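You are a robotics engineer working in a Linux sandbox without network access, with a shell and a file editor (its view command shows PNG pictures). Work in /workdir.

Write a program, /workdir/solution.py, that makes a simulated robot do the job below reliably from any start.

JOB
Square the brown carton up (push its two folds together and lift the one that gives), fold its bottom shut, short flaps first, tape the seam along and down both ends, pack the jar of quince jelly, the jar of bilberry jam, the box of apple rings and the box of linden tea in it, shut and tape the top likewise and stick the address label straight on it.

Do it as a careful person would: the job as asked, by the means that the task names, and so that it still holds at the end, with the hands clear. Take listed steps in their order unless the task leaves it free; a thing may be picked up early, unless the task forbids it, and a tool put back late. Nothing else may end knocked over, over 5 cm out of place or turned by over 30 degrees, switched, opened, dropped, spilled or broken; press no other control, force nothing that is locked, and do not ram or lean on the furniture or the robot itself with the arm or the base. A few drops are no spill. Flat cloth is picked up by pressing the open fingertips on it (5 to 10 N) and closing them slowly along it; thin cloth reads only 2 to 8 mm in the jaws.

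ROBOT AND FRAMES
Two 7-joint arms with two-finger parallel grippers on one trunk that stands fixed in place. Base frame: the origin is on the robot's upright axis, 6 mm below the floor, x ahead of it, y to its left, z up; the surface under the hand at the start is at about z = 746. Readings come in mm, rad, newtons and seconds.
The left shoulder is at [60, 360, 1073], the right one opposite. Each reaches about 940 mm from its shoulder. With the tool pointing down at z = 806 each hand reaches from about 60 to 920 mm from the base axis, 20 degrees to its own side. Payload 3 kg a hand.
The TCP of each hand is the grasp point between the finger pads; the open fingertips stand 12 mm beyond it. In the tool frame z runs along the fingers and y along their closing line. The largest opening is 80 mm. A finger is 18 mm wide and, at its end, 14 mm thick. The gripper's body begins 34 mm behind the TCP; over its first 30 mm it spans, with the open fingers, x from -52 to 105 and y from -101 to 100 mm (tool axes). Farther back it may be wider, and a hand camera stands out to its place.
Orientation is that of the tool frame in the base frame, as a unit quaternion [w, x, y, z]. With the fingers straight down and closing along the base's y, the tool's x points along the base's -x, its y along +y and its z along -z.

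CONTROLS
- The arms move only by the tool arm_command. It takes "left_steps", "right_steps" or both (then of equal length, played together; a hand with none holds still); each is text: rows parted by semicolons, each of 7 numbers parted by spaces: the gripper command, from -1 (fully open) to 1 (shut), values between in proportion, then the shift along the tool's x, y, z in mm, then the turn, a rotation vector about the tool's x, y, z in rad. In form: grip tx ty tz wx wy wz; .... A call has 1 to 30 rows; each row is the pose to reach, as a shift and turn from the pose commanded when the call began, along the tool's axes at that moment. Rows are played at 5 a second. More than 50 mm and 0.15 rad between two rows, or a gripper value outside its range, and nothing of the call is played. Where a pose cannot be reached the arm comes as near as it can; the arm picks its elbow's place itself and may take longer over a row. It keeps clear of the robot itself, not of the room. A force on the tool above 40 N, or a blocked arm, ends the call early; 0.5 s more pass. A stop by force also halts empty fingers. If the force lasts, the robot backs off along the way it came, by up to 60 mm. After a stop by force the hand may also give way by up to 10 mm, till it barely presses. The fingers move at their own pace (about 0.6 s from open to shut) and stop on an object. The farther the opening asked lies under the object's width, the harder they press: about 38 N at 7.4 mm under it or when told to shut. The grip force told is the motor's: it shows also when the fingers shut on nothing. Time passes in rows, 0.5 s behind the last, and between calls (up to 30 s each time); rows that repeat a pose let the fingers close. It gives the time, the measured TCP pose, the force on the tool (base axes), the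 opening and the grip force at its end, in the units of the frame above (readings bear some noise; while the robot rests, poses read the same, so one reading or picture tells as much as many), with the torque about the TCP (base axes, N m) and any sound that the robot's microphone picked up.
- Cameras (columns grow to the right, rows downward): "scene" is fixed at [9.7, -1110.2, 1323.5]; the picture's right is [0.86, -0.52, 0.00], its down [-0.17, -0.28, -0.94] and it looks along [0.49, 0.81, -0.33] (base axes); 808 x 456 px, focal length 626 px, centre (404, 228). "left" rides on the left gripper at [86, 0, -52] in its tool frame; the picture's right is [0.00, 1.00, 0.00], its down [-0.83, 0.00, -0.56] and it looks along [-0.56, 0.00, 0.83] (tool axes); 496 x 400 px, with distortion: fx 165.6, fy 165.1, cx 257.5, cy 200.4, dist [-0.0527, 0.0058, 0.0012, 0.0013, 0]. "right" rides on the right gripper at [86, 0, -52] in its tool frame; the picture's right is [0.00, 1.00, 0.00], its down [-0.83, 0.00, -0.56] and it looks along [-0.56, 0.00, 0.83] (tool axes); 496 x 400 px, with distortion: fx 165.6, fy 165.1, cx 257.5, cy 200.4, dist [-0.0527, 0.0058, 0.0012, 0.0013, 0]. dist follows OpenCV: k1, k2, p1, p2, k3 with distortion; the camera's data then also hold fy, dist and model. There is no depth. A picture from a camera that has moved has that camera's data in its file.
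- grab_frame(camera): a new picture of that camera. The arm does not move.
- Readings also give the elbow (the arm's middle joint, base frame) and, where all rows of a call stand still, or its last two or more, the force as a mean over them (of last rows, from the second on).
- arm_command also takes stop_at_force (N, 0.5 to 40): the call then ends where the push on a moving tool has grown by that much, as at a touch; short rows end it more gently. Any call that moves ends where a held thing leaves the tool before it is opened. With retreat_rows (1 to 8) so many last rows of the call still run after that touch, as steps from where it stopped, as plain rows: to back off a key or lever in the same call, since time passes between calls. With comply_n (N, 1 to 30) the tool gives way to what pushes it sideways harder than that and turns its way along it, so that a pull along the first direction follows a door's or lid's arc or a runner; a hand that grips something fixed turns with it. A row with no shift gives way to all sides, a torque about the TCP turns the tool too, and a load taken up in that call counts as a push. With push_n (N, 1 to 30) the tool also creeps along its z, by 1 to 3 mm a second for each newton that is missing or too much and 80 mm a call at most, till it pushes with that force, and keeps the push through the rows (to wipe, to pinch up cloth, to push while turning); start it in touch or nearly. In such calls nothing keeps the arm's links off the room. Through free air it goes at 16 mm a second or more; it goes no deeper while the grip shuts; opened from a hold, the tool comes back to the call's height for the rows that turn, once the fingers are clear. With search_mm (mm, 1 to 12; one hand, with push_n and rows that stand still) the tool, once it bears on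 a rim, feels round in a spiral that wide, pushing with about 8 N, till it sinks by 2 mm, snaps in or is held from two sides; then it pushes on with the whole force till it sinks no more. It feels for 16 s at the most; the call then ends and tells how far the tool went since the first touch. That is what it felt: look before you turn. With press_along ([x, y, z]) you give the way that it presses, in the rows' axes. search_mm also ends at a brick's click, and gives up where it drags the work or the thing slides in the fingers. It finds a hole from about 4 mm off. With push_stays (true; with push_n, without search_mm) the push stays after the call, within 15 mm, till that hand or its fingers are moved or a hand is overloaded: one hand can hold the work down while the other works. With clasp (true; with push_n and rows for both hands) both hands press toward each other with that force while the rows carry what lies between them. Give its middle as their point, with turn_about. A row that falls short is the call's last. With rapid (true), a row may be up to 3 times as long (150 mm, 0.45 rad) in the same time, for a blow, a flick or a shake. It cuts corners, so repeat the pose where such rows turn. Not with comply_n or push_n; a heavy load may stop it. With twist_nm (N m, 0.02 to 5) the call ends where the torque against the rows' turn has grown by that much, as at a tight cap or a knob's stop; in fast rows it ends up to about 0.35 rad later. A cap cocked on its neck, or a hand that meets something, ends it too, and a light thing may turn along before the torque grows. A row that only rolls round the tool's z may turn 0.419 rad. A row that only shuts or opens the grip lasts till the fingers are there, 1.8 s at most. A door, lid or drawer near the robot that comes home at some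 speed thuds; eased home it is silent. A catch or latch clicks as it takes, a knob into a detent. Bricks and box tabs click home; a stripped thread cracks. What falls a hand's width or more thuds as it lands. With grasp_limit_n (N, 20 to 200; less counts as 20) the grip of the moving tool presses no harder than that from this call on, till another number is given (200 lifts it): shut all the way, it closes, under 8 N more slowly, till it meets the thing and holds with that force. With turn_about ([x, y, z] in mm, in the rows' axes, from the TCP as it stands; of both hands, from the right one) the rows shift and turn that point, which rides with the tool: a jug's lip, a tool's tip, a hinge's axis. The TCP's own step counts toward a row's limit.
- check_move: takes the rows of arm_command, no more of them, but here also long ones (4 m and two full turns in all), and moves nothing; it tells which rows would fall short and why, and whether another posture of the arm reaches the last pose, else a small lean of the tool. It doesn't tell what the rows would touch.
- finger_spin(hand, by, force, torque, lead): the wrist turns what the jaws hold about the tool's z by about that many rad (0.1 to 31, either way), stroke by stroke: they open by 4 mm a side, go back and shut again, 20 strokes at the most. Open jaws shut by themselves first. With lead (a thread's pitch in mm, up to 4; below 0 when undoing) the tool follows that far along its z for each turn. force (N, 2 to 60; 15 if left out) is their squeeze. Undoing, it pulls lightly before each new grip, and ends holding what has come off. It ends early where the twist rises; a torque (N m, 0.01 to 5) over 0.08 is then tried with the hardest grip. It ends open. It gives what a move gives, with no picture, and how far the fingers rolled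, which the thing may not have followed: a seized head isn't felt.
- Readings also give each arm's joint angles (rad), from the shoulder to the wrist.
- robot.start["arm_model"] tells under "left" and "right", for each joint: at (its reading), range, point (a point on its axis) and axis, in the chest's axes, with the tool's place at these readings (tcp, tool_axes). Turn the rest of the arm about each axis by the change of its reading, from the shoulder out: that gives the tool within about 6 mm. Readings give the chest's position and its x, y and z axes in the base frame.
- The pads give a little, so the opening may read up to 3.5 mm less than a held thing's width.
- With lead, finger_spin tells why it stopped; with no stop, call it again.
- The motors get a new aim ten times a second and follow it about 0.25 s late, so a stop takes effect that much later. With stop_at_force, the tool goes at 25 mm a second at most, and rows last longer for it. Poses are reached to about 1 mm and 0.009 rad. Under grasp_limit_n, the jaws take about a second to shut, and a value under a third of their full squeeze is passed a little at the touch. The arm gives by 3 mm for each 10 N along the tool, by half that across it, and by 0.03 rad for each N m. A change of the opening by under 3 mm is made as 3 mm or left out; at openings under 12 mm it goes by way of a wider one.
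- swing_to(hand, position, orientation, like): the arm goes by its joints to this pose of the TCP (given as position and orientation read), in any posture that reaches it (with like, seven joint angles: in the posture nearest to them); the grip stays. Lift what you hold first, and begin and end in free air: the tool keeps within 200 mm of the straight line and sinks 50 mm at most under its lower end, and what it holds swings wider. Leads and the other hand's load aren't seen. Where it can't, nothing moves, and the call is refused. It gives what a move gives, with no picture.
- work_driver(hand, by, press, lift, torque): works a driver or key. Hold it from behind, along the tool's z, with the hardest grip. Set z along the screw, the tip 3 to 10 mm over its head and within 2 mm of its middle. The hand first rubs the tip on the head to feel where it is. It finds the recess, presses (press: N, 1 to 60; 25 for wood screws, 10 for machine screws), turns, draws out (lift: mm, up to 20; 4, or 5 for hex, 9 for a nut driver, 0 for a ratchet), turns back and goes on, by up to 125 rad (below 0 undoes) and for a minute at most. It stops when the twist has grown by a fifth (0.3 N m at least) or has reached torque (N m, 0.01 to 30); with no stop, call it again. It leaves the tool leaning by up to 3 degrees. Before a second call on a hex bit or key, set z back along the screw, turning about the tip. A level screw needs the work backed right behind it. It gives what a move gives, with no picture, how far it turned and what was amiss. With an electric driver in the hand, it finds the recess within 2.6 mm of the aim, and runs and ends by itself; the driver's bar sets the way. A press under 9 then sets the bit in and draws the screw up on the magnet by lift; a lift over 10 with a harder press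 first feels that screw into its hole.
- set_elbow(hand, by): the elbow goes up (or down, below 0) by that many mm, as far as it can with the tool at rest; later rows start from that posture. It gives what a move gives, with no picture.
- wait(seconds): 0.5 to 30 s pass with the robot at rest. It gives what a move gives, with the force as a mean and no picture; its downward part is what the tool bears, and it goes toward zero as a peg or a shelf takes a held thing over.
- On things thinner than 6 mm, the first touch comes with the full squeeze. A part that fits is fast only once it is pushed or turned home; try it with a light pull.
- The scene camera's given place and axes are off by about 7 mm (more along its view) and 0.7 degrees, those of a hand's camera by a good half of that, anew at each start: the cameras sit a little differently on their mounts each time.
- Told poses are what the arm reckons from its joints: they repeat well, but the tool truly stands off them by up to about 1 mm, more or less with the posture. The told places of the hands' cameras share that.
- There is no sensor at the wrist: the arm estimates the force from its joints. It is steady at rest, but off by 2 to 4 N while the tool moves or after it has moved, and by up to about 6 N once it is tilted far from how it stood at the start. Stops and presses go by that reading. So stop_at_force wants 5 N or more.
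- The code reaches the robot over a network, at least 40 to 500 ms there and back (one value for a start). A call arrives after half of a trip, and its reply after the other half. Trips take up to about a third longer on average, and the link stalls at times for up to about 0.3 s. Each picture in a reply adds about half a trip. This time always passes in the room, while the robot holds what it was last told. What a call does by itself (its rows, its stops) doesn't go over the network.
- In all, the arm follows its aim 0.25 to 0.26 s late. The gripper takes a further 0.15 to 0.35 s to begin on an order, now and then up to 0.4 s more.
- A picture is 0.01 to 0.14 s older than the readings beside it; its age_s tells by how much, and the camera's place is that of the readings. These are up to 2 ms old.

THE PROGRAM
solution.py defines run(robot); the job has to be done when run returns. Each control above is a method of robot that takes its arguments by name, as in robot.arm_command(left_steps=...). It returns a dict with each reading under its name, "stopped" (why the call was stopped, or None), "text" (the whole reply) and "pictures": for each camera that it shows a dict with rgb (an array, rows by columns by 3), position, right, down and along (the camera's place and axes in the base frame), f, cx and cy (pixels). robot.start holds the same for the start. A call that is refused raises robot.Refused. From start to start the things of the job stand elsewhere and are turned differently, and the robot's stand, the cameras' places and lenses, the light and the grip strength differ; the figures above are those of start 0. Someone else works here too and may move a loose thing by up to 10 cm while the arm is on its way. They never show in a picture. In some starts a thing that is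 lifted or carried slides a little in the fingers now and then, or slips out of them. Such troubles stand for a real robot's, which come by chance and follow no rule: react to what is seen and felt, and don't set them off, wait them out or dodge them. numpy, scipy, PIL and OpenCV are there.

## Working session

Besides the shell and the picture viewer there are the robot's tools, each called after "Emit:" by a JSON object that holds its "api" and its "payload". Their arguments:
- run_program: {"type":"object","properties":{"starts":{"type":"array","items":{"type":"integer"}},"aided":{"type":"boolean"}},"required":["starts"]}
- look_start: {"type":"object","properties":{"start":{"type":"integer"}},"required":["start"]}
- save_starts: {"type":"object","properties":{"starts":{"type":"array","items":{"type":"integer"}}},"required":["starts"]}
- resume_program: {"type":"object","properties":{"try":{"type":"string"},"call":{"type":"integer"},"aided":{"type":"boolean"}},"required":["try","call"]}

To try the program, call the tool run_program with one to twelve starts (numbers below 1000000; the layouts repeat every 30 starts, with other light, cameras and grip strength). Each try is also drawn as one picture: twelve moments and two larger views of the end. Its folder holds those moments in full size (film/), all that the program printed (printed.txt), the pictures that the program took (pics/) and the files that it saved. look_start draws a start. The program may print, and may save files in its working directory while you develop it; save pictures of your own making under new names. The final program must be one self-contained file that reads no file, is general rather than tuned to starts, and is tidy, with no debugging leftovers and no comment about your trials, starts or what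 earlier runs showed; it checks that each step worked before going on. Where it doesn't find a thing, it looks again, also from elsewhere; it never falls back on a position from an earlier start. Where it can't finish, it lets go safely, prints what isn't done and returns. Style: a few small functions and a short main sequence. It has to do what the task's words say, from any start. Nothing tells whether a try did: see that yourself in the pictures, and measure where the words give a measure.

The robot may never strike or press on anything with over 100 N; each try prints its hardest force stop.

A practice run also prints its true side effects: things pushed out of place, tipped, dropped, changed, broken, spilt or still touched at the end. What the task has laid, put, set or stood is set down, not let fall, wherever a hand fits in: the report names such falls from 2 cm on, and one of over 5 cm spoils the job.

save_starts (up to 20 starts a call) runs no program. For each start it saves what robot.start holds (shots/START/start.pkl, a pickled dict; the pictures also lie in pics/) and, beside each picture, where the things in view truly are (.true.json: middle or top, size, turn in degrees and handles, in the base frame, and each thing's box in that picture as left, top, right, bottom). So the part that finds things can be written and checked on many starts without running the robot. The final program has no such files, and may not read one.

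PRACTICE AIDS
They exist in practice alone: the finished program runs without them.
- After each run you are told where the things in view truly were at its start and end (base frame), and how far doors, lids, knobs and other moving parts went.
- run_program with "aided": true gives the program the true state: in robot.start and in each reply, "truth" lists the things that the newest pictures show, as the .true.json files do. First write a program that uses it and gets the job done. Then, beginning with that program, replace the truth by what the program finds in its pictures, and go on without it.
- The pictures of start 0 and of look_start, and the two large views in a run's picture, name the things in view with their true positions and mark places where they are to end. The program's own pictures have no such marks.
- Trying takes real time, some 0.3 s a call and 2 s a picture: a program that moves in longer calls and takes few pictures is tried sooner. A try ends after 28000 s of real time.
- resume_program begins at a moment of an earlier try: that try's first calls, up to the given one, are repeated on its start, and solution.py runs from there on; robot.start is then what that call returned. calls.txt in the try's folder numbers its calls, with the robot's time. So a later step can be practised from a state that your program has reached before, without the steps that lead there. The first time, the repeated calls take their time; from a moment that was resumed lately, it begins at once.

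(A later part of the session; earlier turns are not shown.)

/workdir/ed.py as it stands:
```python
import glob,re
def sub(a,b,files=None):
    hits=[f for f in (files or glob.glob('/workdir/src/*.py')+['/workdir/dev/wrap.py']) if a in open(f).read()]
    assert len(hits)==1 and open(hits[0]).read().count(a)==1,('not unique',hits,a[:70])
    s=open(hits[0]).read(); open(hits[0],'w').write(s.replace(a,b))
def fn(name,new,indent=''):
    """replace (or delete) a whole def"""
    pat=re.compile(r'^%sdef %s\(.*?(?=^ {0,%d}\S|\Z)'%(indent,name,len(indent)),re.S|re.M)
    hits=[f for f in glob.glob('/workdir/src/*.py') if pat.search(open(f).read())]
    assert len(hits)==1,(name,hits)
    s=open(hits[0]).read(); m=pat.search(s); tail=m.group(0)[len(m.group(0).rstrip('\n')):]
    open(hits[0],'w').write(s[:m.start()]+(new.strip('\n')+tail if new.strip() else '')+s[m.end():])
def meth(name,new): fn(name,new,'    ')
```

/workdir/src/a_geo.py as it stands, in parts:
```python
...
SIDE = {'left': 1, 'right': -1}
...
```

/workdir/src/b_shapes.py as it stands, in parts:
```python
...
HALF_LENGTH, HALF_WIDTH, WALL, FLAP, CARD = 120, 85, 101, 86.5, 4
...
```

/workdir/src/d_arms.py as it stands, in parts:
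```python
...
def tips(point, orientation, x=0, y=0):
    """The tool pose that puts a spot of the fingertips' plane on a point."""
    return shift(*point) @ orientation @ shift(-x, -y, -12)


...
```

View /workdir/tmp/m.png

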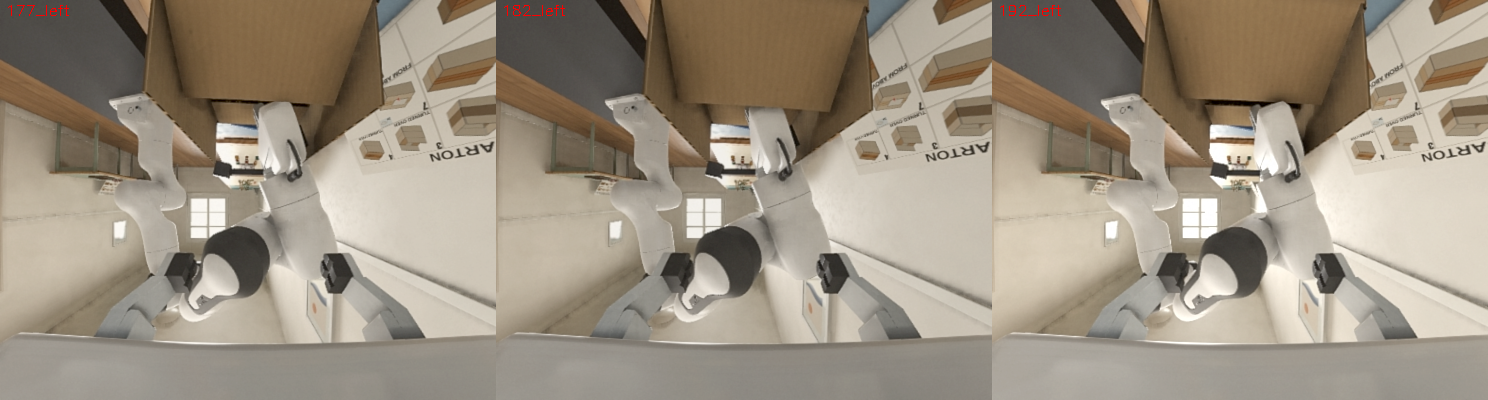

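```bash
cd /workdir && wc -l src/*.py && cat src/f_poses.py
```

```text
   87 src/a_geo.py
   91 src/b_shapes.py
  192 src/c_vision.py
  182 src/d_arms.py
  173 src/e_bench.py
   83 src/f_poses.py
  277 src/g_plan.py
  175 src/h_carton.py
   98 src/i_tape.py
   56 src/j_pack.py
   87 src/k_label.py
   38 src/z_main.py
 1539 total
# ------------------------------------------------------------------ hand poses at the carton
# The carton's frame stands on the table under its middle, with y along its length.

FLAT_TO_TUBE = shift(y=HALF_WIDTH)
GUN_GRIP = shift(-30, -17, 25) @ turn(Y, -15) @ DOWN
BEHIND_PLATE = [shift(-51, -17, 27) @ turn(Y, 8) @ turn(Z, roll) for roll in (0, 180)]
SECOND_GRIP = shift(-80, -17, 26) @ turn(Y, -20) @ turn(Z, 180) @ DOWN
ON_LYING_LID = [shift(30, 0, 27) @ turn(Y, tilt) @ turn(Z, yaw) @ DOWN for tilt, yaw in ((22, 180), (47, 0))]
ROLLER = np.array([142.5, -51.5, 29])
LABEL_PLACE = level(40, 0, TOP_RIM + CARD, -90)


def fold_push(hand, angle, depth=0):
    """The fingertips' edge in the notch of a fold, with the short walls at an angle. The left fold stays down."""
    if hand == 'left':
        lean = np.interp(angle, (20, 50, 92), (12, 15, 38))
        height = 18 * sin(lean) + np.interp(lean, (12, 26, 38), (0, 2.5, 8.5))
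        return tips((0, HALF_LENGTH + CARD * sin(angle) - depth * cos(angle), height), aim(hand, lean, 90), -9)
    radius = 2 * HALF_WIDTH - depth
    return tips((0, -HALF_LENGTH - radius * cos(angle), CARD + radius * sin(angle)), aim(hand, 6, 90), -9)


def fold_side(hand):
    """The same fingertips on the table, just outside the flat carton's fold."""
    return shift(0, SIDE[hand] * 12, -8 * (hand == 'right')) @ fold_push(hand, 2)


def flap_tuck(angle):
    """The left fingertips on the lying carton's left bottom flap."""
    point = -46.5 - 55 * cos(angle) - CARD * sin(angle), HALF_LENGTH - 55 * sin(angle) + CARD * cos(angle), 103
    return tips(point, turn(Z, angle / 2) @ aim('left', 80, -90))


def clasp(hand, height, roll, off=0):
    """Open fingertips on an end wall, rolled about the carton's length, with the wrist raised."""
    tilt = 14 * cos(roll)
    point = 0, SIDE[hand] * (HALF_LENGTH + off + 7 * abs(sin(tilt))), 0
    return shift(z=height) @ turn(Y, roll) @ tips(point, aim(hand, 90 - tilt, -90))


def on_flap(hinge, angle, radius):
    """Distance from the carton's middle and height over the hinge of a spot on a flap's outer face."""
    return hinge - radius * sin(angle) + CARD * cos(angle), radius * cos(angle) + CARD * sin(angle)


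def edge_press(hand, angle, depth):
    """Shut fingers on the free edge of the short flap on the hand's side."""
    along, height = on_flap(HALF_LENGTH - 2 * cos(angle), angle, FLAP - 2 * sin(angle))
    return tips((5, SIDE[hand] * along, height - CARD - depth), aim(hand, pitch=22), -9)


def short_press(hand, angle):
    """The right hand from the side on its short flap, or the open left one from above, at last astride both."""
    if hand == 'left':
        along, height = on_flap(HALF_LENGTH, angle, 78)
        return tips((5, along, height - CARD), aim(hand, np.interp(angle, (72, 92), (15, 0)), pitch=22), -9, 42)
    along, height = on_flap(HALF_LENGTH - 5, min(angle + 5, 88), 30)
    return tips((-87, -along, height - CARD), aim(hand, 80, -90), -9)


def long_pinch(hand, angle, off=0):
    """A hand from the side round the end of a long flap: the right has the near one, the left the far one."""
    pose = shift(-HALF_WIDTH) @ turn(Y, angle) @ shift(-2, -110 - off, 72) @ aim('right', 80, -90)
    return turn(Z, 90 + 90 * SIDE[hand]) @ pose


def long_press(hand, angle, rise=0):
    """Shut fingers from above on the same long flap."""
    across, height = on_flap(HALF_WIDTH, angle, 68)
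    orientation = aim('right', 20 if hand == 'right' else 0, 90)
    return turn(Z, 90 + 90 * SIDE[hand]) @ tips((-across, -95, height + rise), orientation, 9, -12)


def label_pinch(swivel=0, tilt=0):
    """The left hand from the side round a corner of the label, in the label's frame. A tilt dips the free edge."""
    return tips((-48, 22, 0), turn(X, -tilt) @ turn(Z, swivel) @ aim('left', 59))


def gun_at(along, height, pitch, grip=GUN_GRIP):
    """The right hand with the gun's roller over the seam (along x), the gun's nose pitched down."""
    return shift(along, 0, height) @ turn(Y, pitch) @ turn(X, 90) @ shift(*-ROLLER) @ grip
```

```bash
cd /workdir && cat src/h_carton.py; cat b.sh; cat lg.sh; cat sm.sh
```

```text
# ------------------------------------------------------------------ erecting and shutting the carton


def slide_flat(bench):
    """Slide the flat carton to its spot under the fingertips of both hands."""
    arms, goal = bench.arms, bench.spots['squaring'] @ inv(FLAT_TO_TUBE)
    for _ in range(5):
        start = bench.locate('carton')
        if apart(start, goal, 200) < 16:
            return
        path = [pose @ inv(start) for pose in slide_path(bench, start, goal) if abs(yaw_of(inv(start) @ pose)) < 110]
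        frame = level(*start[:3, 3], -yaw_of(path[-1]) / 2)
        press = both(lambda hand: tips((0, SIDE[hand] * 120, 11), aim(hand, 0, 90)), frame=frame)
        arms.opening = dict.fromkeys(SIDE, 0)
        bench.travel(moved(shift(z=150), press))
        if bench.in_place('carton', bench.look()):
            arms.move(moved(shift(z=12), press))
            arms.move(press, speed=10)
            press = arms.bear(SIDE, 3)
            arms.move(*(moved(change, press) for change in path), speed=90, spin=30)
            bench.at['carton'] = path[-1] @ start
        arms.move(moved(shift(z=30), arms.aimed))
        arms.opening = dict.fromkeys(SIDE, 80)
    raise Failed('the flat carton does not slide to its place')


def square_up(bench):
    """Push the folds together, lift the right one till the walls are square, and tuck a flap in to keep them so."""
    arms = bench.arms
    slide_flat(bench)
    arms.opening = dict.fromkeys(SIDE, 50)
    tube = bench.approach('carton', lambda: both(fold_side, frame=above(bench.at['carton'], 130) @ FLAT_TO_TUBE))
    tube = tube @ FLAT_TO_TUBE
    arms.move(both(fold_side, frame=above(tube, 12)))
    arms.move(both(fold_side, frame=above(tube, -2)), speed=6)
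    arms.bear(SIDE, 2.5)
    felt = {hand: above(tube, (arms.pose(hand) - tube @ fold_side(hand))[2, 3]) for hand in SIDE}

    def push(angle, depth):
        return {hand: felt[hand] @ fold_push(hand, angle, depth) for hand in SIDE}
    arms.move(push(1.2, -10), push(1.2, -3), push(1.2, 5), push(8, 6), speed=12)
    if apart(arms.pose('right'), arms.aimed['right'], 0) < 2:
        raise Failed('the fingers have missed the folds')
    arms.move(*(push(angle, np.interp(angle, (15, 45, 92), (6, 3, 4))) for angle in range(12, 93, 4)), speed=45)
    arms.bear(['right'], 4.5, slack=3)
    arms.lead('left', tube @ shift(y=15, z=3) @ fold_push('left', 92), speed=30)
    arms.opening['left'] = 0
    arms.lead('left', tube @ shift(y=30, z=130) @ fold_push('left', 92), tube @ tips((-50, 190, 220), aim('left', 70)),
              tube @ shift(y=25, z=30) @ flap_tuck(-10))
    arms.call('set_elbow', hand='left', by=300)
    tuck = [tube @ flap_tuck(angle) for angle in range(-10, 81, 15)]
    arms.lead('left', *tuck, speed=50)
    arms.lead('left', *tuck[::-1], tube @ shift(y=40) @ flap_tuck(-10), speed=50)
    arms.lead('right', tube @ shift(y=-40, z=40) @ fold_push('right', 92), speed=30)
    arms.opening = dict.fromkeys(SIDE, 80)
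    bench.expect(TUBE[1], tube)


def roll_over(bench, start, end, spot):
    """Clasp the carton by its end walls, roll it from one (height, roll) to another, and set it down on a spot."""
    arms = bench.arms
    arms.opening = dict.fromkeys(SIDE, 80)
    bench.locate('carton')
    carton = look_over(bench)
    bench.travel(both(clasp, *start, 25, frame=carton), 300)
    arms.move(both(clasp, *start, frame=carton), speed=25)
    arms.move(*(both(clasp, 180, start[1] + t * (end[1] - start[1]), frame=between(carton, spot, t))
                for t in np.linspace(0, 1, 13)), both(clasp, end[0] + 12, end[1], frame=spot), speed=100)
    arms.move(both(clasp, *end, frame=spot), both(clasp, *end, 25, frame=spot), speed=25)
    arms.move(both(clasp, 200, end[1], 40, frame=spot), both(clasp, 330, end[1], 80, frame=spot))


def look_over(bench):
    """Bring the hands over the carton from both sides, and give its pose."""
    height = size_of(bench, 'carton')[2] + 150
    return bench.approach('carton', lambda: both(lambda hand: shift(0, SIDE[hand] * 200, height) @ aim(hand, 0, 45),
                                                 frame=shift(*bench.at['carton'][:3, 3])))


def stand_up(bench):
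    roll_over(bench, (105, -45), (137, 45), bench.spots['folding'] @ shift(16))
    bench.expect(ON_FLAPS[1], bench.spots['folding'])


def turn_over(bench):
    slide_shut(bench, BOTTOM_RIM, bench.spots['folding'])
    roll_over(bench, (105, -180), (85, 0), bench.spots['folding'])
    bench.expect(OPEN, bench.spots['folding'])


def crease(bench, hand, height):
    """Fold a short flap down by its edge, so that it stays half shut."""
    arms = bench.arms
    rim = above(look_over(bench), height)

    def press(*places, **pace):
        arms.lead(hand, *(rim @ edge_press(hand, *place) for place in places), **pace)
    arms.opening[hand] = 0
    bench.home(set(SIDE) - {hand}, 450)
    press((0, -50), (0, -8))
    press((0, 3), speed=20)
    press(*((angle, 3 - min(angle, 40) / 30) for angle in range(10, 91, 10)), (90, 8), speed=40)
    press(*((angle, 0) for angle in (90, 75, 60, 45, 35)), (35, -50), speed=80)
    arms.opening[hand] = 80


def pinch_flap(arms, hand):
    arms.grip([hand], 0)
    if arms.gap(hand) < 1:
        raise Failed('a long flap is not between the fingers')


def fold_shut(bench, height, upright):
    """Crease the short flaps that still stand upright, hold both down, and fold the long ones over them."""
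    arms = bench.arms
    bench.locate('carton')
    for hand in upright:
        crease(bench, hand, height)
        bench.locate('carton')
    rim = above(bench.at['carton'], height)
    bench.travel({'left': rim @ short_press('left', 30), 'right': rim @ shift(y=-50, z=25) @ short_press('right', 30)})
    arms.lead('right', above(rim @ short_press('right', 30), 25))
    arms.move(*(both(short_press, angle, frame=rim) for angle in (30, 45, 60, 75, 92)), speed=40)
    arms.lead('right', rim @ long_pinch('right', 10), speed=80)
    pinch_flap(arms, 'right')
    arms.lead('right', *(rim @ long_pinch('right', angle) for angle in (22, 34, 45)), spin=20)
    arms.lead('left', *(rim @ tips(point, aim('left', pitch=22), -9) for point in ((12, 0, 30), (20, 0, 120))), speed=80)
    arms.lead('right', *(rim @ long_pinch('right', angle) for angle in (55, 64, 72)), spin=20)
    arms.lead('left', shift(y=100, z=30) @ arms.aimed['left'], above(rim @ long_pinch('left', 0, 120), 60),
              rim @ long_pinch('left', 8, 60), rim @ long_pinch('left', 8))
    pinch_flap(arms, 'left')
    arms.lead('left', *(rim @ long_pinch('left', angle) for angle in range(20, 69, 12)), spin=20)
    arms.move(both(long_pinch, 55, frame=rim), both(long_pinch, 36, frame=rim), spin=30)
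    arms.grip(SIDE, 30)
    arms.move(both(long_pinch, 36, 60, frame=rim))
    arms.opening = dict.fromkeys(SIDE, 80)


def slide_shut(bench, height, goal):
    """Press the long flaps down with both hands and slide the carton to a goal, unless it is there."""
    arms = bench.arms

    def over(part):
        carton = bench.at['carton']
        return both(long_press, 15, 30, frame=level(*carton[:2, 3], bench.top + height, part * yaw_of(carton)))
    for _ in range(4):
        if apart(bench.locate('carton'), goal, 300) < 20:
            return
        arms.opening = dict.fromkeys(SIDE, 0)
        bench.travel(over(.25), height + 160)
        arms.move(over(.5), over(.75), over(1))
        if bench.in_place('carton', bench.look()):
            start, end = above(bench.at['carton'], height), above(goal, height)
            arms.move(*(both(long_press, angle, frame=start) for angle in (15, 30, 45, 55)), speed=50)
            arms.move(*(both(long_press, angle, frame=start) for angle in (70, 80, 92)), speed=25)
            press = arms.bear(SIDE, 4.5)
            arms.move(*(moved(between(start, end, t) @ inv(start), press) for t in np.linspace(.1, 1, 10)),
                      speed=100, spin=30)
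            bench.at['carton'] = goal
            arms.move(*(both(long_press, angle, frame=end) for angle in (90, 70, 50, 30)), speed=80)
        arms.move(over(1), over(.75), over(.5), over(.25))
        arms.opening = dict.fromkeys(SIDE, 80)
    raise Failed('the carton does not slide to its place')


def fold_bottom(bench):
    fold_shut(bench, BOTTOM_RIM, ['right'])
    bench.expect(BOTTOM_UP, bench.at['carton'])


def fold_top(bench):
    fold_shut(bench, TOP_RIM, ['right', 'left'])
    bench.expect(TOP_UP, bench.at['carton'])


#!/bin/bash
# [WATCH=a,b] ./b.sh [LAST|-] [RUNPREFIXES(comma) STEP [AS]]
cd /workdir
{ cat src/*.py; echo "WATCH = [w for w in '$WATCH'.split(',') if w]"; L=${1:--}; [ "$L" = - ] && echo "LAST = None" || echo "LAST = '$L'"
cat dev/wrap.py
python3 - "$2" "$3" "$4" <<'PY'
import sys, glob, json
S = []
for p in filter(None, sys.argv[1].split(',')):
    for f in sorted(glob.glob('runs/%s*/state_%s.json' % (p, sys.argv[2]))):
        s = json.load(open(f)); s['step'] = sys.argv[3] or s['step']; S.append(s); print('resume', f.split('/')[1], s['calls'], file=sys.stderr)
print("STATES = json.loads('''%s''')" % json.dumps(S))
PY
} > solution.py
python3 -m py_compile solution.py
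python3 dev/lint.py
#!/bin/bash
# ./lg.sh RUNPREFIX FROMSTEP [grep -v pattern]
for D in /workdir/runs/$1*; do echo "#### $(basename $D)"; sed -n "/^===== $2/,\$p" $D/log.txt | sed -z 's/ *\n      pic/ | p/g' | grep -vE "${3:-NOTHING}" | sed -E 's/^(\[[0-9]+\]) [0-9]+s ([a-z_]+>)*/\1 /; s/-0([,)])/0\1/g; s/ e\(-?[01],-?[01],-?[01]\) F\(-?[0-5],-?[0-5],-?[0-5]\)//g; s/lb=(89|90) rb=(88|89|90) //; s/fb=(88|89|90) bb=(88|89|90) /B /; s/lt=(89|90) rt=(88|89|90) /S /; s/ft=(88|89|90) bt=(88|89|90) /T /;s/in_place/see/' | tr -s ' ' | cut -c1-${W:-250}; done
#!/bin/bash
# ./sm.sh N : summary of the last N runs
for D in $(ls -d /workdir/runs/* | tail -$1); do echo "#### $(basename $D) $(grep '^=====' $D/log.txt | awk '{printf "%s@%s ", $2, $4}') t=$(grep '^=====' $D/log.txt | tail -1 | awk '{print $6}')"; grep -E '^(FAILED|CRASH|RETRY|CHECK)|False|## [^h]' $D/log.txt | grep -vE 'CHECK tape 1.0 1.0 1.0|CHECK gun 0.[45]|CHECK held 0.[5-7]|feel:square_up:[0-9]+ +## left hand out|False.*flat' | sed -E 's/^(\[[0-9]+\]) [0-9]+s ([a-z_]+>)*/\1 /' | tr -s ' ' | cut -c1-${W:-230} | tail -${T:-6}; done
```

```bash
cd /workdir && cat src/d_arms.py src/e_bench.py src/z_main.py
```

```text
# ------------------------------------------------------------------ the arms

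DOWN, DRAWN_BACK = turn(Y, 180), shift(z=-70)
HOME_JOINTS = [0.1, 0, 0, 2.3, 0, 1.0, 0.1]
SHOULDERS, WRIST = {'left': (60, 360, 1073), 'right': (60, -360, 1073)}, (0, 0, -207)


class Failed(Exception):
    """A step did not work."""


class Blocked(Failed):
    """A hand has met something."""


class Unreachable(Failed):
    """An arm has not got to a pose."""


class Slipped(Failed):
    """What was held has left the fingers."""


def aim(hand, lean=0, twist=0, pitch=0):
    """Fingers down, then: pitch lifts the camera, twist swings it outward, lean lays the wrist outward."""
    return turn(X, -SIDE[hand] * lean) @ turn(Z, -SIDE[hand] * twist) @ turn(Y, pitch) @ DOWN


def tips(point, orientation, x=0, y=0):
    """The tool pose that puts a spot of the fingertips' plane on a point."""
    return shift(*point) @ orientation @ shift(-x, -y, -12)


def both(pose_of, *args, frame=np.eye(4)):
    return {hand: frame @ pose_of(hand, *args) for hand in SIDE}


def moved(change, poses):
    return {hand: change @ pose for hand, pose in poses.items()}


def twist_of(hand, pose):
    """A pose's twist, within the turn that the wrist can make."""
    _, _, z, w = Rotation.from_matrix((pose @ DOWN)[:3, :3]).as_quat()
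    return wrap(-SIDE[hand] * 2 * np.degrees(np.arctan2(z, w)) - 45) + 45


def strain(hand, pose):
    """Zero where a hand is at ease; it grows toward the ends of the reach and of the wrist."""
    x, y, _ = (apply(pose, WRIST) - SHOULDERS[hand]) * (1, SIDE[hand], 1)
    reach, wrist = np.hypot(x, y), twist_of(hand, pose) + np.degrees(np.arctan2(y, x)) - 45
    outward = pose[:2, 2] @ (x, SIDE[hand] * y) / reach
    return max(0, abs(wrist) - 135) + max(0, abs(reach - 530) - 200) + 200 * max(0, outward - .3)


def stretch(hand, pose):
    """How far the wrist is from the shoulder."""
    x, y, z = apply(pose, WRIST) - SHOULDERS[hand]
    return np.hypot(np.hypot(x, y) - 88, z)


def eased(hand, pose):
    """A hand that points down is tilted about the TCP where its elbow would have to fold or stretch fully."""
    for _ in range(3 if pose[2, 2] < -.8 else 0):
        x, y, _ = apply(pose, WRIST) - SHOULDERS[hand]
        outward = np.clip(stretch(hand, pose), 228, 700) - stretch(hand, pose)
        pose = pose @ turn(np.array([-y, x, 0]) / np.hypot(x, y) @ pose[:3, :3], outward / 3.6)
    return pose


def paced(start, end, speed=240, spin=42):
    """Rows from some hands' poses to others, at speed (mm/s) and spin (deg/s) at the most."""
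    steps = [step(start[hand], end[hand]) for hand in start]
    count = int(5 * max(max(norm(way) / speed, np.degrees(norm(angle)) / spin) for way, angle in steps)) + 1
    return [{hand: between(start[hand], end[hand], (i + 1) / count) for hand in start} for i in range(count)]


class Arms:
    """Moves both hands through poses in the base frame."""

    def __init__(self, robot):
        self.robot, self.reply, self.heard = robot, robot.start, ''
        self.aimed = both(self.pose)
        self.opening = dict.fromkeys(SIDE, 80)

    def pose(self, hand):
        pose = shift(*self.reply[hand + '_position'])
        pose[:3, :3] = Rotation.from_quat(np.roll(self.reply[hand + '_orientation'], -1)).as_matrix()
        return pose

    def gap(self, hand):
        return self.reply[hand + '_finger_gap']

    def call(self, control, **arguments):
        try:
            self.reply = getattr(self.robot, control)(**arguments)
        except self.robot.Refused as refusal:
            raise Failed(str(refusal))
        text, stopped = self.reply['text'], self.reply['stopped']
        self.heard += ' '.join(line for line in text.splitlines() if 'heard' in line)
        if stopped or 'out of reach' in text and control != 'set_elbow':
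            self.aimed = both(self.pose)
            if not stopped:
                raise Unreachable('a pose was out of reach')
            raise (Slipped if 'left the tool' in stopped else Blocked if 'force' in stopped else Failed)(stopped)

    def row(self, hand, pose):
        numbers = [1 - self.opening[hand] / 40, *np.concatenate(step(self.aimed[hand], pose))]
        return ' '.join(f'{number:.5f}' for number in numbers)

    def move(self, *waypoints, speed=220, spin=40, **options):
        """Go through waypoints, each a dict of poses by hand."""
        rows = [{hand: self.aimed[hand] for waypoint in waypoints for hand in waypoint}]
        for waypoint in waypoints:
            for row in paced(rows[-1], {**rows[-1], **waypoint}, speed, spin):
                rows += paced(rows[-1], {hand: eased(hand, row[hand]) for hand in row})
        rows.append(rows[-1])
        for first in range(1, len(rows), 30):
            batch = rows[first:first + 30]
            steps = {hand + '_steps': '; '.join(self.row(hand, row[hand]) for row in batch) for hand in batch[0]}
            self.call('arm_command', **steps, **options)
            self.aimed.update(batch[-1])

    def lead(self, hand, *poses, **options):
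        self.move(*({hand: pose} for pose in poses), **options)

    def feel(self, hand, pose, early=0):
        """Go gently to a pose. A touch ends the move, and may come that much early."""
        try:
            self.lead(hand, pose, stop_at_force=12)
        except Blocked:
            if apart(self.pose(hand), pose, 0) > early:
                raise

    def grip(self, hands, gap, limit=200):
        self.opening.update(dict.fromkeys(hands, gap))
        self.move(*[{hand: self.aimed[hand] for hand in hands}] * 3, grasp_limit_n=limit)

    def let_go(self, hands):
        """Open the fingers a little and draw the hands back along them."""
        for hand in hands:
            self.grip([hand], min(80, self.gap(hand) + 22))
            with suppress(Unreachable):
                self.lead(hand, self.aimed[hand] @ DRAWN_BACK, speed=100)
            self.opening[hand] = 80

    def swing(self, hand, pose):
        orientation = np.roll(Rotation.from_matrix(pose[:3, :3]).as_quat(), 1)
        self.call('swing_to', hand=hand, position=pose[:3, 3].tolist(), orientation=orientation.tolist(),
                  like=HOME_JOINTS)
        self.aimed[hand] = pose

    def travel(self, goals, height):
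        """Rise to a height, cross over with the wrists turning the way that they can, and come down to the goals."""
        def high(poses):
            return {hand: above(poses[hand], max(0, height - poses[hand][2, 3])) for hand in goals}
        start, end, middle = high(self.aimed), high(goals), {}
        for hand in goals:
            middle[hand] = between(start[hand], end[hand], .5)
            twists = twist_of(hand, start[hand]), twist_of(hand, end[hand])
            if np.ptp(twists) > 140:
                middle[hand] = shift(*middle[hand][:3, 3]) @ aim(hand, twist=np.mean(twists))
        self.move(start, middle, end, goals)

    def creep(self, hands, direction, depth, slack):
        """Creep along a direction till each hand is held back by depth: a light, springy press. Tells if it is."""
        gone = 0
        while gone < depth + slack:
            missing = {hand: depth - apply(self.aimed[hand] - self.pose(hand), Z * 12) @ direction for hand in hands}
            if max(map(abs, missing.values())) < .8:
                return True
            self.move({hand: shift(*direction * missing[hand]) @ self.aimed[hand] for hand in hands}, speed=15)
            gone += max(map(abs, missing.values()))
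        return False

    def bear(self, hands, depth, slack=12):
        """Bear down lightly on what is under the fingertips. Gives the poses that do so."""
        if not self.creep(hands, -Z, depth, slack):
            raise Failed('there was nothing to press on')
        return {hand: self.aimed[hand] for hand in hands}


# ------------------------------------------------------------------ the table and what stands on it

# Places of the left hand's camera (x, y, z), with the hand's twist and pitch; the right hand mirrors them.
SURVEY = [(500, 190, 1150, 0, -9), (420, 200, 1150, 0, -48), (500, 450, 1150, 0, -19),
          (560, 420, 1150, 90, -24), (640, 330, 1150, 170, -19), (600, 230, 1150, 90, 0)]


class Bench:
    """What is known of the table and the things on it."""

    def __init__(self, robot):
        self.arms = Arms(robot)
        self.mounts = dict.fromkeys(SIDE, np.eye(4))
        self.shapes = {**SHAPES, 'carton': FLAT}
        self.at, self.spots, self.hand_for = {}, {}, {'feeder': 'left', 'tape gun': 'right'}
        self.top, self.table, self.busy = self.arms.pose('left')[2, 3] - 330, None, None

    def look(self, hands=SIDE):
        return [View(hand, self.arms.robot.grab_frame(camera=hand)['pictures'][hand], self.arms.gap(hand),
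                     self.mounts[hand]) for hand in hands]

    def look_around(self):
        views = []
        for x, y, z, twist, pitch in SURVEY:
            self.arms.move({hand: shift(x, side * y, z) @ aim(hand, 0, twist, pitch) @ shift(*-CAMERA[:3, 3])
                            for hand, side in SIDE.items()})
            views += self.look()
        return views

    def travel(self, goals, height=330):
        self.arms.travel(goals, self.top + height)

    def home(self, hands=SIDE, out=290):
        """Take the hands up and aside, into an easy posture."""
        height = max(330, size_of(self, 'carton')[2] + 170)
        goals = {hand: shift(470, SIDE[hand] * out, self.top + height) @ DOWN for hand in hands}
        if 'left forearm leant' in self.arms.reply['text']:
            self.arms.call('set_elbow', hand='left', by=300)
        with suppress(Unreachable):
            self.travel(goals, height)
        for hand in hands:
            self.arms.swing(hand, goals[hand])

    def inset(self, points):
        """How far points lie inside the table's edge."""
        return -self.table.distance(points * (1, 1, 0))

    def room(self, points, names):
        """The distance of each point from the nearest of the named things."""
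        return np.min([part.distance(apply(inv(self.at[name]), points))
                       for name in names for part in self.shapes[name]], 0, initial=1e3)

    def search(self, name, form, views, free_height=False):
        """Find a thing round where it was last, or anywhere on the table. Gives its pose and how well it fits."""
        def vacant(points):
            return (self.inset(points) > -30) & (self.room(points + Z * 30, set(self.at) - {name}) > 12)
        last = self.at.get(name, shift(650))
        reach = (360, 360) if name in self.at else (520, 820)
        candidates = scan(LEAFLET_FOOT if name == 'leaflet' else form, views, (*last[:2, 3], self.top), reach, vacant)
        if name not in ('tape gun', 'feeder', *JARS):
            candidates = [(pose @ turn(Z, 180 * (pose[:3, 0] @ last[:3, 0] < 0)), score) for pose, score in candidates]
        return best_fit(form, views, candidates, free_height)

    def forms(self, name):
        """The shapes that a thing may have now."""
        return next((forms for forms in FORMS if self.shapes[name] in forms), [self.shapes[name]])

    def in_place(self, name, views, within=15):
        """Whether the views show a thing near where it was; if so, its pose and form are brought up to date."""
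        def best_form(start):
            return max(((*fit(form, views, start), form) for form in self.forms(name)), key=lambda found: found[1])
        pose, quality, form = best_form(self.at[name])
        if quality < .7:
            elsewhere = best_form(self.search(name, self.shapes[name], views)[0])
            if elsewhere[1] > quality + .1 * (quality > .38):
                pose, quality, form = elsewhere
        off = apart(pose, self.at[name], 0)
        if quality < (.38 if off > 6 else .28) - .05 * (name == 'tape gun') or off > within:
            return False
        self.at[name], self.shapes[name] = pose, form
        return True

    def unmoved(self, name):
        """A quick check that tolerates a poor view and changes nothing."""
        pose, quality = fit(self.shapes[name], self.look(), self.at[name])
        return quality > .25 and apart(pose, self.at[name], 0) < 10

    def locate(self, name):
        """Find a thing with the hands out of the way."""
        self.home()
        if not self.in_place(name, self.look([self.hand_for[name]] if name in self.hand_for else SIDE), within=60):
            self.find_lost(name)
        return self.at[name]

    def expect(self, form, pose):
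        """See that the carton has taken a new form; if not, it counts as having the old one still."""
        old, self.shapes['carton'], self.at['carton'] = self.shapes['carton'], form, pose
        try:
            self.locate('carton')
        except Failed:
            self.shapes['carton'] = old
            raise

    def find_lost(self, name):
        """Look from many places for a thing that has been moved or has fallen, whichever side it lies on."""
        self.home()
        views = [view for view in self.look() + self.look_around() if view.hand == self.hand_for.get(name, view.hand)]
        self.home()
        if name in TUMBLED:
            found = [(*self.search(name, form, views), form) for form in [SHAPES[name], *TUMBLED[name]]]
            pose, quality, form = max(found, key=lambda one: one[1] + .13 * (one is found[0]))
            if quality > .27:
                self.at[name], self.shapes[name] = pose, form
                return
        if not self.in_place(name, views, within=350):
            raise Failed(f'the {name} is not to be seen')

    def overturned(self, name):
        return name not in BOXES and self.shapes[name] is not SHAPES[name]

    def approach(self, name, hover, height=330):
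        """Bring hands to hover(), a dict of poses, and follow the thing if it has been moved meanwhile."""
        for _ in range(3):
            self.travel(hover(), height)
            if self.in_place(name, self.look(hover())):
                return self.at[name]
            self.find_lost(name)
        raise Failed(f'the {name} is not where it seems to be')


def find_table(bench, views):
    """The table's rough height is where the views agree on its colour."""
    plane = grid(range(100, 1300, 8), range(-900, 900, 8), (0,)).reshape(150, -1, 3)
    shares = {z: share(views, ('table',), plane + Z * z) for z in range(690, 800, 6)}
    bench.top = min(shares, key=lambda z: np.sum(shares[z] * (1 - shares[z])))
    patches = cv2.connectedComponents(np.uint8(shares[bench.top] > .7))[1]
    large = (np.bincount(patches.ravel()) > 800)[patches] & (patches > 0)
    corners = cv2.boxPoints(cv2.minAreaRect(plane[large][:, :2].astype(np.float32)))
    bench.table = Part((), np.array([(x, y, z) for x, y in corners for z in (-1e3, 1e3)]))


def slots_on_left(flat, views):
    """Whether the dark slots between the flaps lie left of the flat carton's middle."""
    def brightness(side):
        lines = grid([*range(-120, -60, 5), *range(65, 125, 5)], side * np.arange(22, 46), (12,)).reshape(24, 24, 3)
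        pixels = [view.project(apply(flat, lines)) for view in views]
        across = sum(sample(view.smooth[..., 0], spots).mean(0) for view, spots in zip(views, pixels)
                     if sample(view.free, spots).min() > .99)
        return np.min(across) / (np.max(across) + 1)
    return brightness(1) < brightness(-1)


def survey(bench):
    """Calibrate the hands' cameras, and find the table and everything on it."""
    bench.mounts, bench.at = dict.fromkeys(SIDE, np.eye(4)), {}
    views = bench.look() + bench.look_around()
    bench.mounts = calibrate(views)
    for view in views:
        view.pose = view.pose @ bench.mounts[view.hand]
    find_table(bench, views)
    for name, form in bench.shapes.items():
        bench.at[name], _ = bench.search(name, form, views, free_height=True)
    bench.top = np.median([bench.at[name][2, 3] for name in (*GOODS, 'feeder', 'tape gun')]) - .5
    for name, pose in bench.at.items():
        bench.at[name], quality = fit(bench.shapes[name], views, above(pose, bench.top - pose[2, 3]))
        if quality < .35:
            raise Failed(f'the {name} is not to be seen')
    if not slots_on_left(bench.at['carton'], views):
        bench.at['carton'] = bench.at['carton'] @ turn(Z, 180)
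    for pair in (BOXES, JARS):
        bench.hand_for.update(zip(sorted(pair, key=lambda name: -bench.at[name][1, 3]), SIDE))


# ------------------------------------------------------------------ the job

STEPS = [survey, make_room, square_up, stand_up, fold_bottom, tape_bottom, turn_over, pack, fold_top, tape_top,
         stick_label, press_label]


def clear_hands(bench):
    """Let go of everything; what a hand carries is first lowered till it stands."""
    arms = bench.arms
    for hand in SIDE:
        with suppress(Failed):
            if arms.gap(hand) > 15 and arms.reply[hand + '_finger_force'] > 8:
                arms.feel(hand, above(arms.aimed[hand], bench.top + 20 - arms.aimed[hand][2, 3]))
        with suppress(Failed):
            arms.let_go([hand])
    with suppress(Failed):
        bench.home()


def attempt(bench, act):
    """Do a step, and try again with the hands cleared if it fails. Tells whether it is done."""
    for _ in range(3):
        try:
            act(bench)
            return True
        except Failed as failure:
            print(f'{act.__name__}: {failure}')
        clear_hands(bench)
    return False


def run(robot):
    bench = Bench(robot)
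    for index, act in enumerate(STEPS):
        if not attempt(bench, act):
            print('Not done:', ', '.join(rest.__name__.replace('_', ' ') for rest in STEPS[index:]))
            return
    print('The carton is packed, taped and labelled.')
```

```bash
cd /workdir && for D in runs/091*; do echo "## $D"; sed -n '/^===== fold_top/,/^===== tape_top/p' $D/log.txt | grep -E 'crease|fold_shut' | grep -vE 'look|travel|home' | grep -oE '(crease|fold_shut|press|pinch_flap):[0-9]+|e\([-0-9,]+\) F\([-0-9,]+\)' | tr '\n' ' ' | sed -E 's/e\(-?[01],-?[01],-?[01]\) F\(-?[0-5],-?[0-5],-?[0-5]\)/./g' | cut -c1-700; echo; done
```

```text
## runs/091_start57
press:1182 . press:1182 . press:1182 . press:1182 . press:1182 . press:1182 . press:1182 e(1,-1,2) F(1,-2,5) press:1182 . fold_shut:1207 . fold_shut:1208 e(1,0,2) F(2,1,3) . fold_shut:1209 . . fold_shut:1211 . fold_shut:1212 . fold_shut:1213 . fold_shut:1214 . . fold_shut:1217 . fold_shut:1218 . . . . fold_shut:1220 . . 

## runs/091_start59
press:1182 . press:1182 . press:1182 . press:1182 . press:1182 . press:1182 . press:1182 e(2,2,4) F(-1,5,12) press:1182 . fold_shut:1207 . fold_shut:1208 e(0,1,1) F(1,0,6) . fold_shut:1209 . . fold_shut:1211 . fold_shut:1212 . fold_shut:1213 . fold_shut:1214 . . fold_shut:1217 . fold_shut:1218 . . . . fold_shut:1220 . . 

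## runs/091_start74
press:1182 . press:1182 . press:1182 . press:1182 . press:1182 . press:1182 . press:1182 . press:1182 . press:1182 . press:1182 . press:1182 . press:1182 . press:1182 . press:1182 e(0,-2,2) F(3,1,5) press:1182 . fold_shut:1207 . fold_shut:1208 e(1,1,1) F(3,4,7) . fold_shut:1209 . . fold_shut:1211 . fold_shut:1212 . fold_shut:1213 . fold_shut:1214 . . fold_shut:1217 . fold_shut:1218 . . . . fold_shut:1220 . . 

## runs/091_start77
press:1182 . press:1182 . press:1182 . press:1182 . press:1182 . press:1182 . press:1182 e(0,-1,2) F(1,-0,4) press:1182 . fold_shut:1207 . fold_shut:1208 e(1,1,1) F(-1,2,6) . fold_shut:1209 . . fold_shut:1211 . fold_shut:1212 . fold_shut:1213 . fold_shut:1214 . . fold_shut:1217 . fold_shut:1218 . . . . fold_shut:1220 . . 

## runs/091_start86
press:1182 . press:1182 e(0,-0,2) F(-2,-1,4) press:1182 . press:1182 . press:1182 . press:1182 . press:1182 e(0,-1,2) F(2,2,6) press:1182 . fold_shut:1207 . fold_shut:1208 e(0,0,1) F(-0,5,6) . fold_shut:1209 . . fold_shut:1211 . fold_shut:1212 . fold_shut:1213 . fold_shut:1214 e(-1,-0,-0) F(2,7,-1) e(0,-0,-0) F(3,6,0) fold_shut:1217 e(-0,-0,-0) F(2,6,-2) fold_shut:1218 . . . . fold_shut:1220 . . 

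## runs/091_start87
press:1182 . press:1182 . press:1182 e(-0,1,2) F(1,1,1) press:1182 . press:1182 . press:1182 . press:1182 e(2,1,4) F(-1,6,10) press:1182 . fold_shut:1207 . fold_shut:1208 . . fold_shut:1209 . . fold_shut:1211 . fold_shut:1212 . fold_shut:1213 . fold_shut:1214 . . fold_shut:1217 . fold_shut:1218 . . . . fold_shut:1220 . . 

## runs/091_start88
press:1182 . press:1182 . press:1182 . press:1182 . press:1182 . press:1182 . press:1182 . press:1182 . press:1182 e(0,1,2) F(-0,2,7) press:1182 . press:1182 . press:1182 . press:1182 . press:1182 . fold_shut:1207 . fold_shut:1208 e(1,0,2) F(1,4,5) . fold_shut:1209 . . fold_shut:1211 . fold_shut:1212 . fold_shut:1213 . fold_shut:1214 . e(-0,-0,1) F(0,3,6) fold_shut:1217 . fold_shut:1218 . . . . fold_shut:1220 . . 

## runs/091_start89
press:1182 . press:1182 . press:1182 . press:1182 . press:1182 . press:1182 . press:1182 e(2,1,4) F(-1,6,9) press:1182 . fold_shut:1207 . fold_shut:1208 . . fold_shut:1209 . . fold_shut:1211 . fold_shut:1212 . fold_shut:1213 . fold_shut:1214 e(0,-0,0) F(2,7,2) e(0,-0,0) F(2,6,4) fold_shut:1217 e(0,-0,-0) F(2,6,2) fold_shut:1218 . . e(-0,-1,-0) F(3,6,2) . fold_shut:1220 e(-1,-0,-0) F(4,6,2) . 

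## runs/091_start90
press:1182 . press:1182 e(0,-0,2) F(-4,-1,5) press:1182 . press:1182 . press:1182 . press:1182 e(-0,-0,2) F(-0,1,5) press:1182 e(2,1,5) F(-1,6,11) press:1182 . fold_shut:1207 . fold_shut:1208 . . fold_shut:1209 . . fold_shut:1211 . fold_shut:1212 . fold_shut:1213 . fold_shut:1214 . . fold_shut:1217 . fold_shut:1218 . . . . fold_shut:1220 . . 

## runs/091_start91
press:1182 . press:1182 . press:1182 . press:1182 . press:1182 . press:1182 e(0,-0,2) F(-0,1,2) press:1182 e(2,1,4) F(-1,7,9) press:1182 . fold_shut:1207 . fold_shut:1208 . . fold_shut:1209 . . fold_shut:1211 . fold_shut:1212 . fold_shut:1213 . fold_shut:1214 . . fold_shut:1217 . fold_shut:1218 . . . . fold_shut:1220 . . 

## runs/091_start92
press:1182 . press:1182 e(0,0,2) F(-2,-0,6) press:1182 . press:1182 . press:1182 . press:1182 e(0,-0,2) F(-0,1,2) press:1182 e(1,-0,2) F(-1,1,3) press:1182 . fold_shut:1207 . fold_shut:1208 . . fold_shut:1209 . . fold_shut:1211 e(-0,-0,-0) F(-6,-0,2) fold_shut:1212 . fold_shut:1213 . fold_shut:1214 . . fold_shut:1217 . fold_shut:1218 . . . . fold_shut:1220 . . 

## runs/091_start93
press:1182 . press:1182 e(-0,1,2) F(-1,0,6) press:1182 . press:1182 . press:1182 . press:1182 e(0,-0,2) F(-1,2,5) press:1182 e(1,-0,2) F(1,-0,3) press:1182 . fold_shut:1207 . fold_shut:1208 . . fold_shut:1209 . . fold_shut:1211 . fold_shut:1212 . fold_shut:1213 . fold_shut:1214 . . fold_shut:1217 . fold_shut:1218 . . . . fold_shut:1220 . . 
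```

```bash
cd /workdir && python3 - <<'E'
from ed import *
sub("return tips((5, SIDE[hand] * along, height - CARD - depth)", "return tips((-2, SIDE[hand] * along, height - CARD - depth)")
sub("return tips((5, along, height - CARD)", "return tips((2, along, height - CARD)")
E
./b.sh
```

```text
(no output)
```

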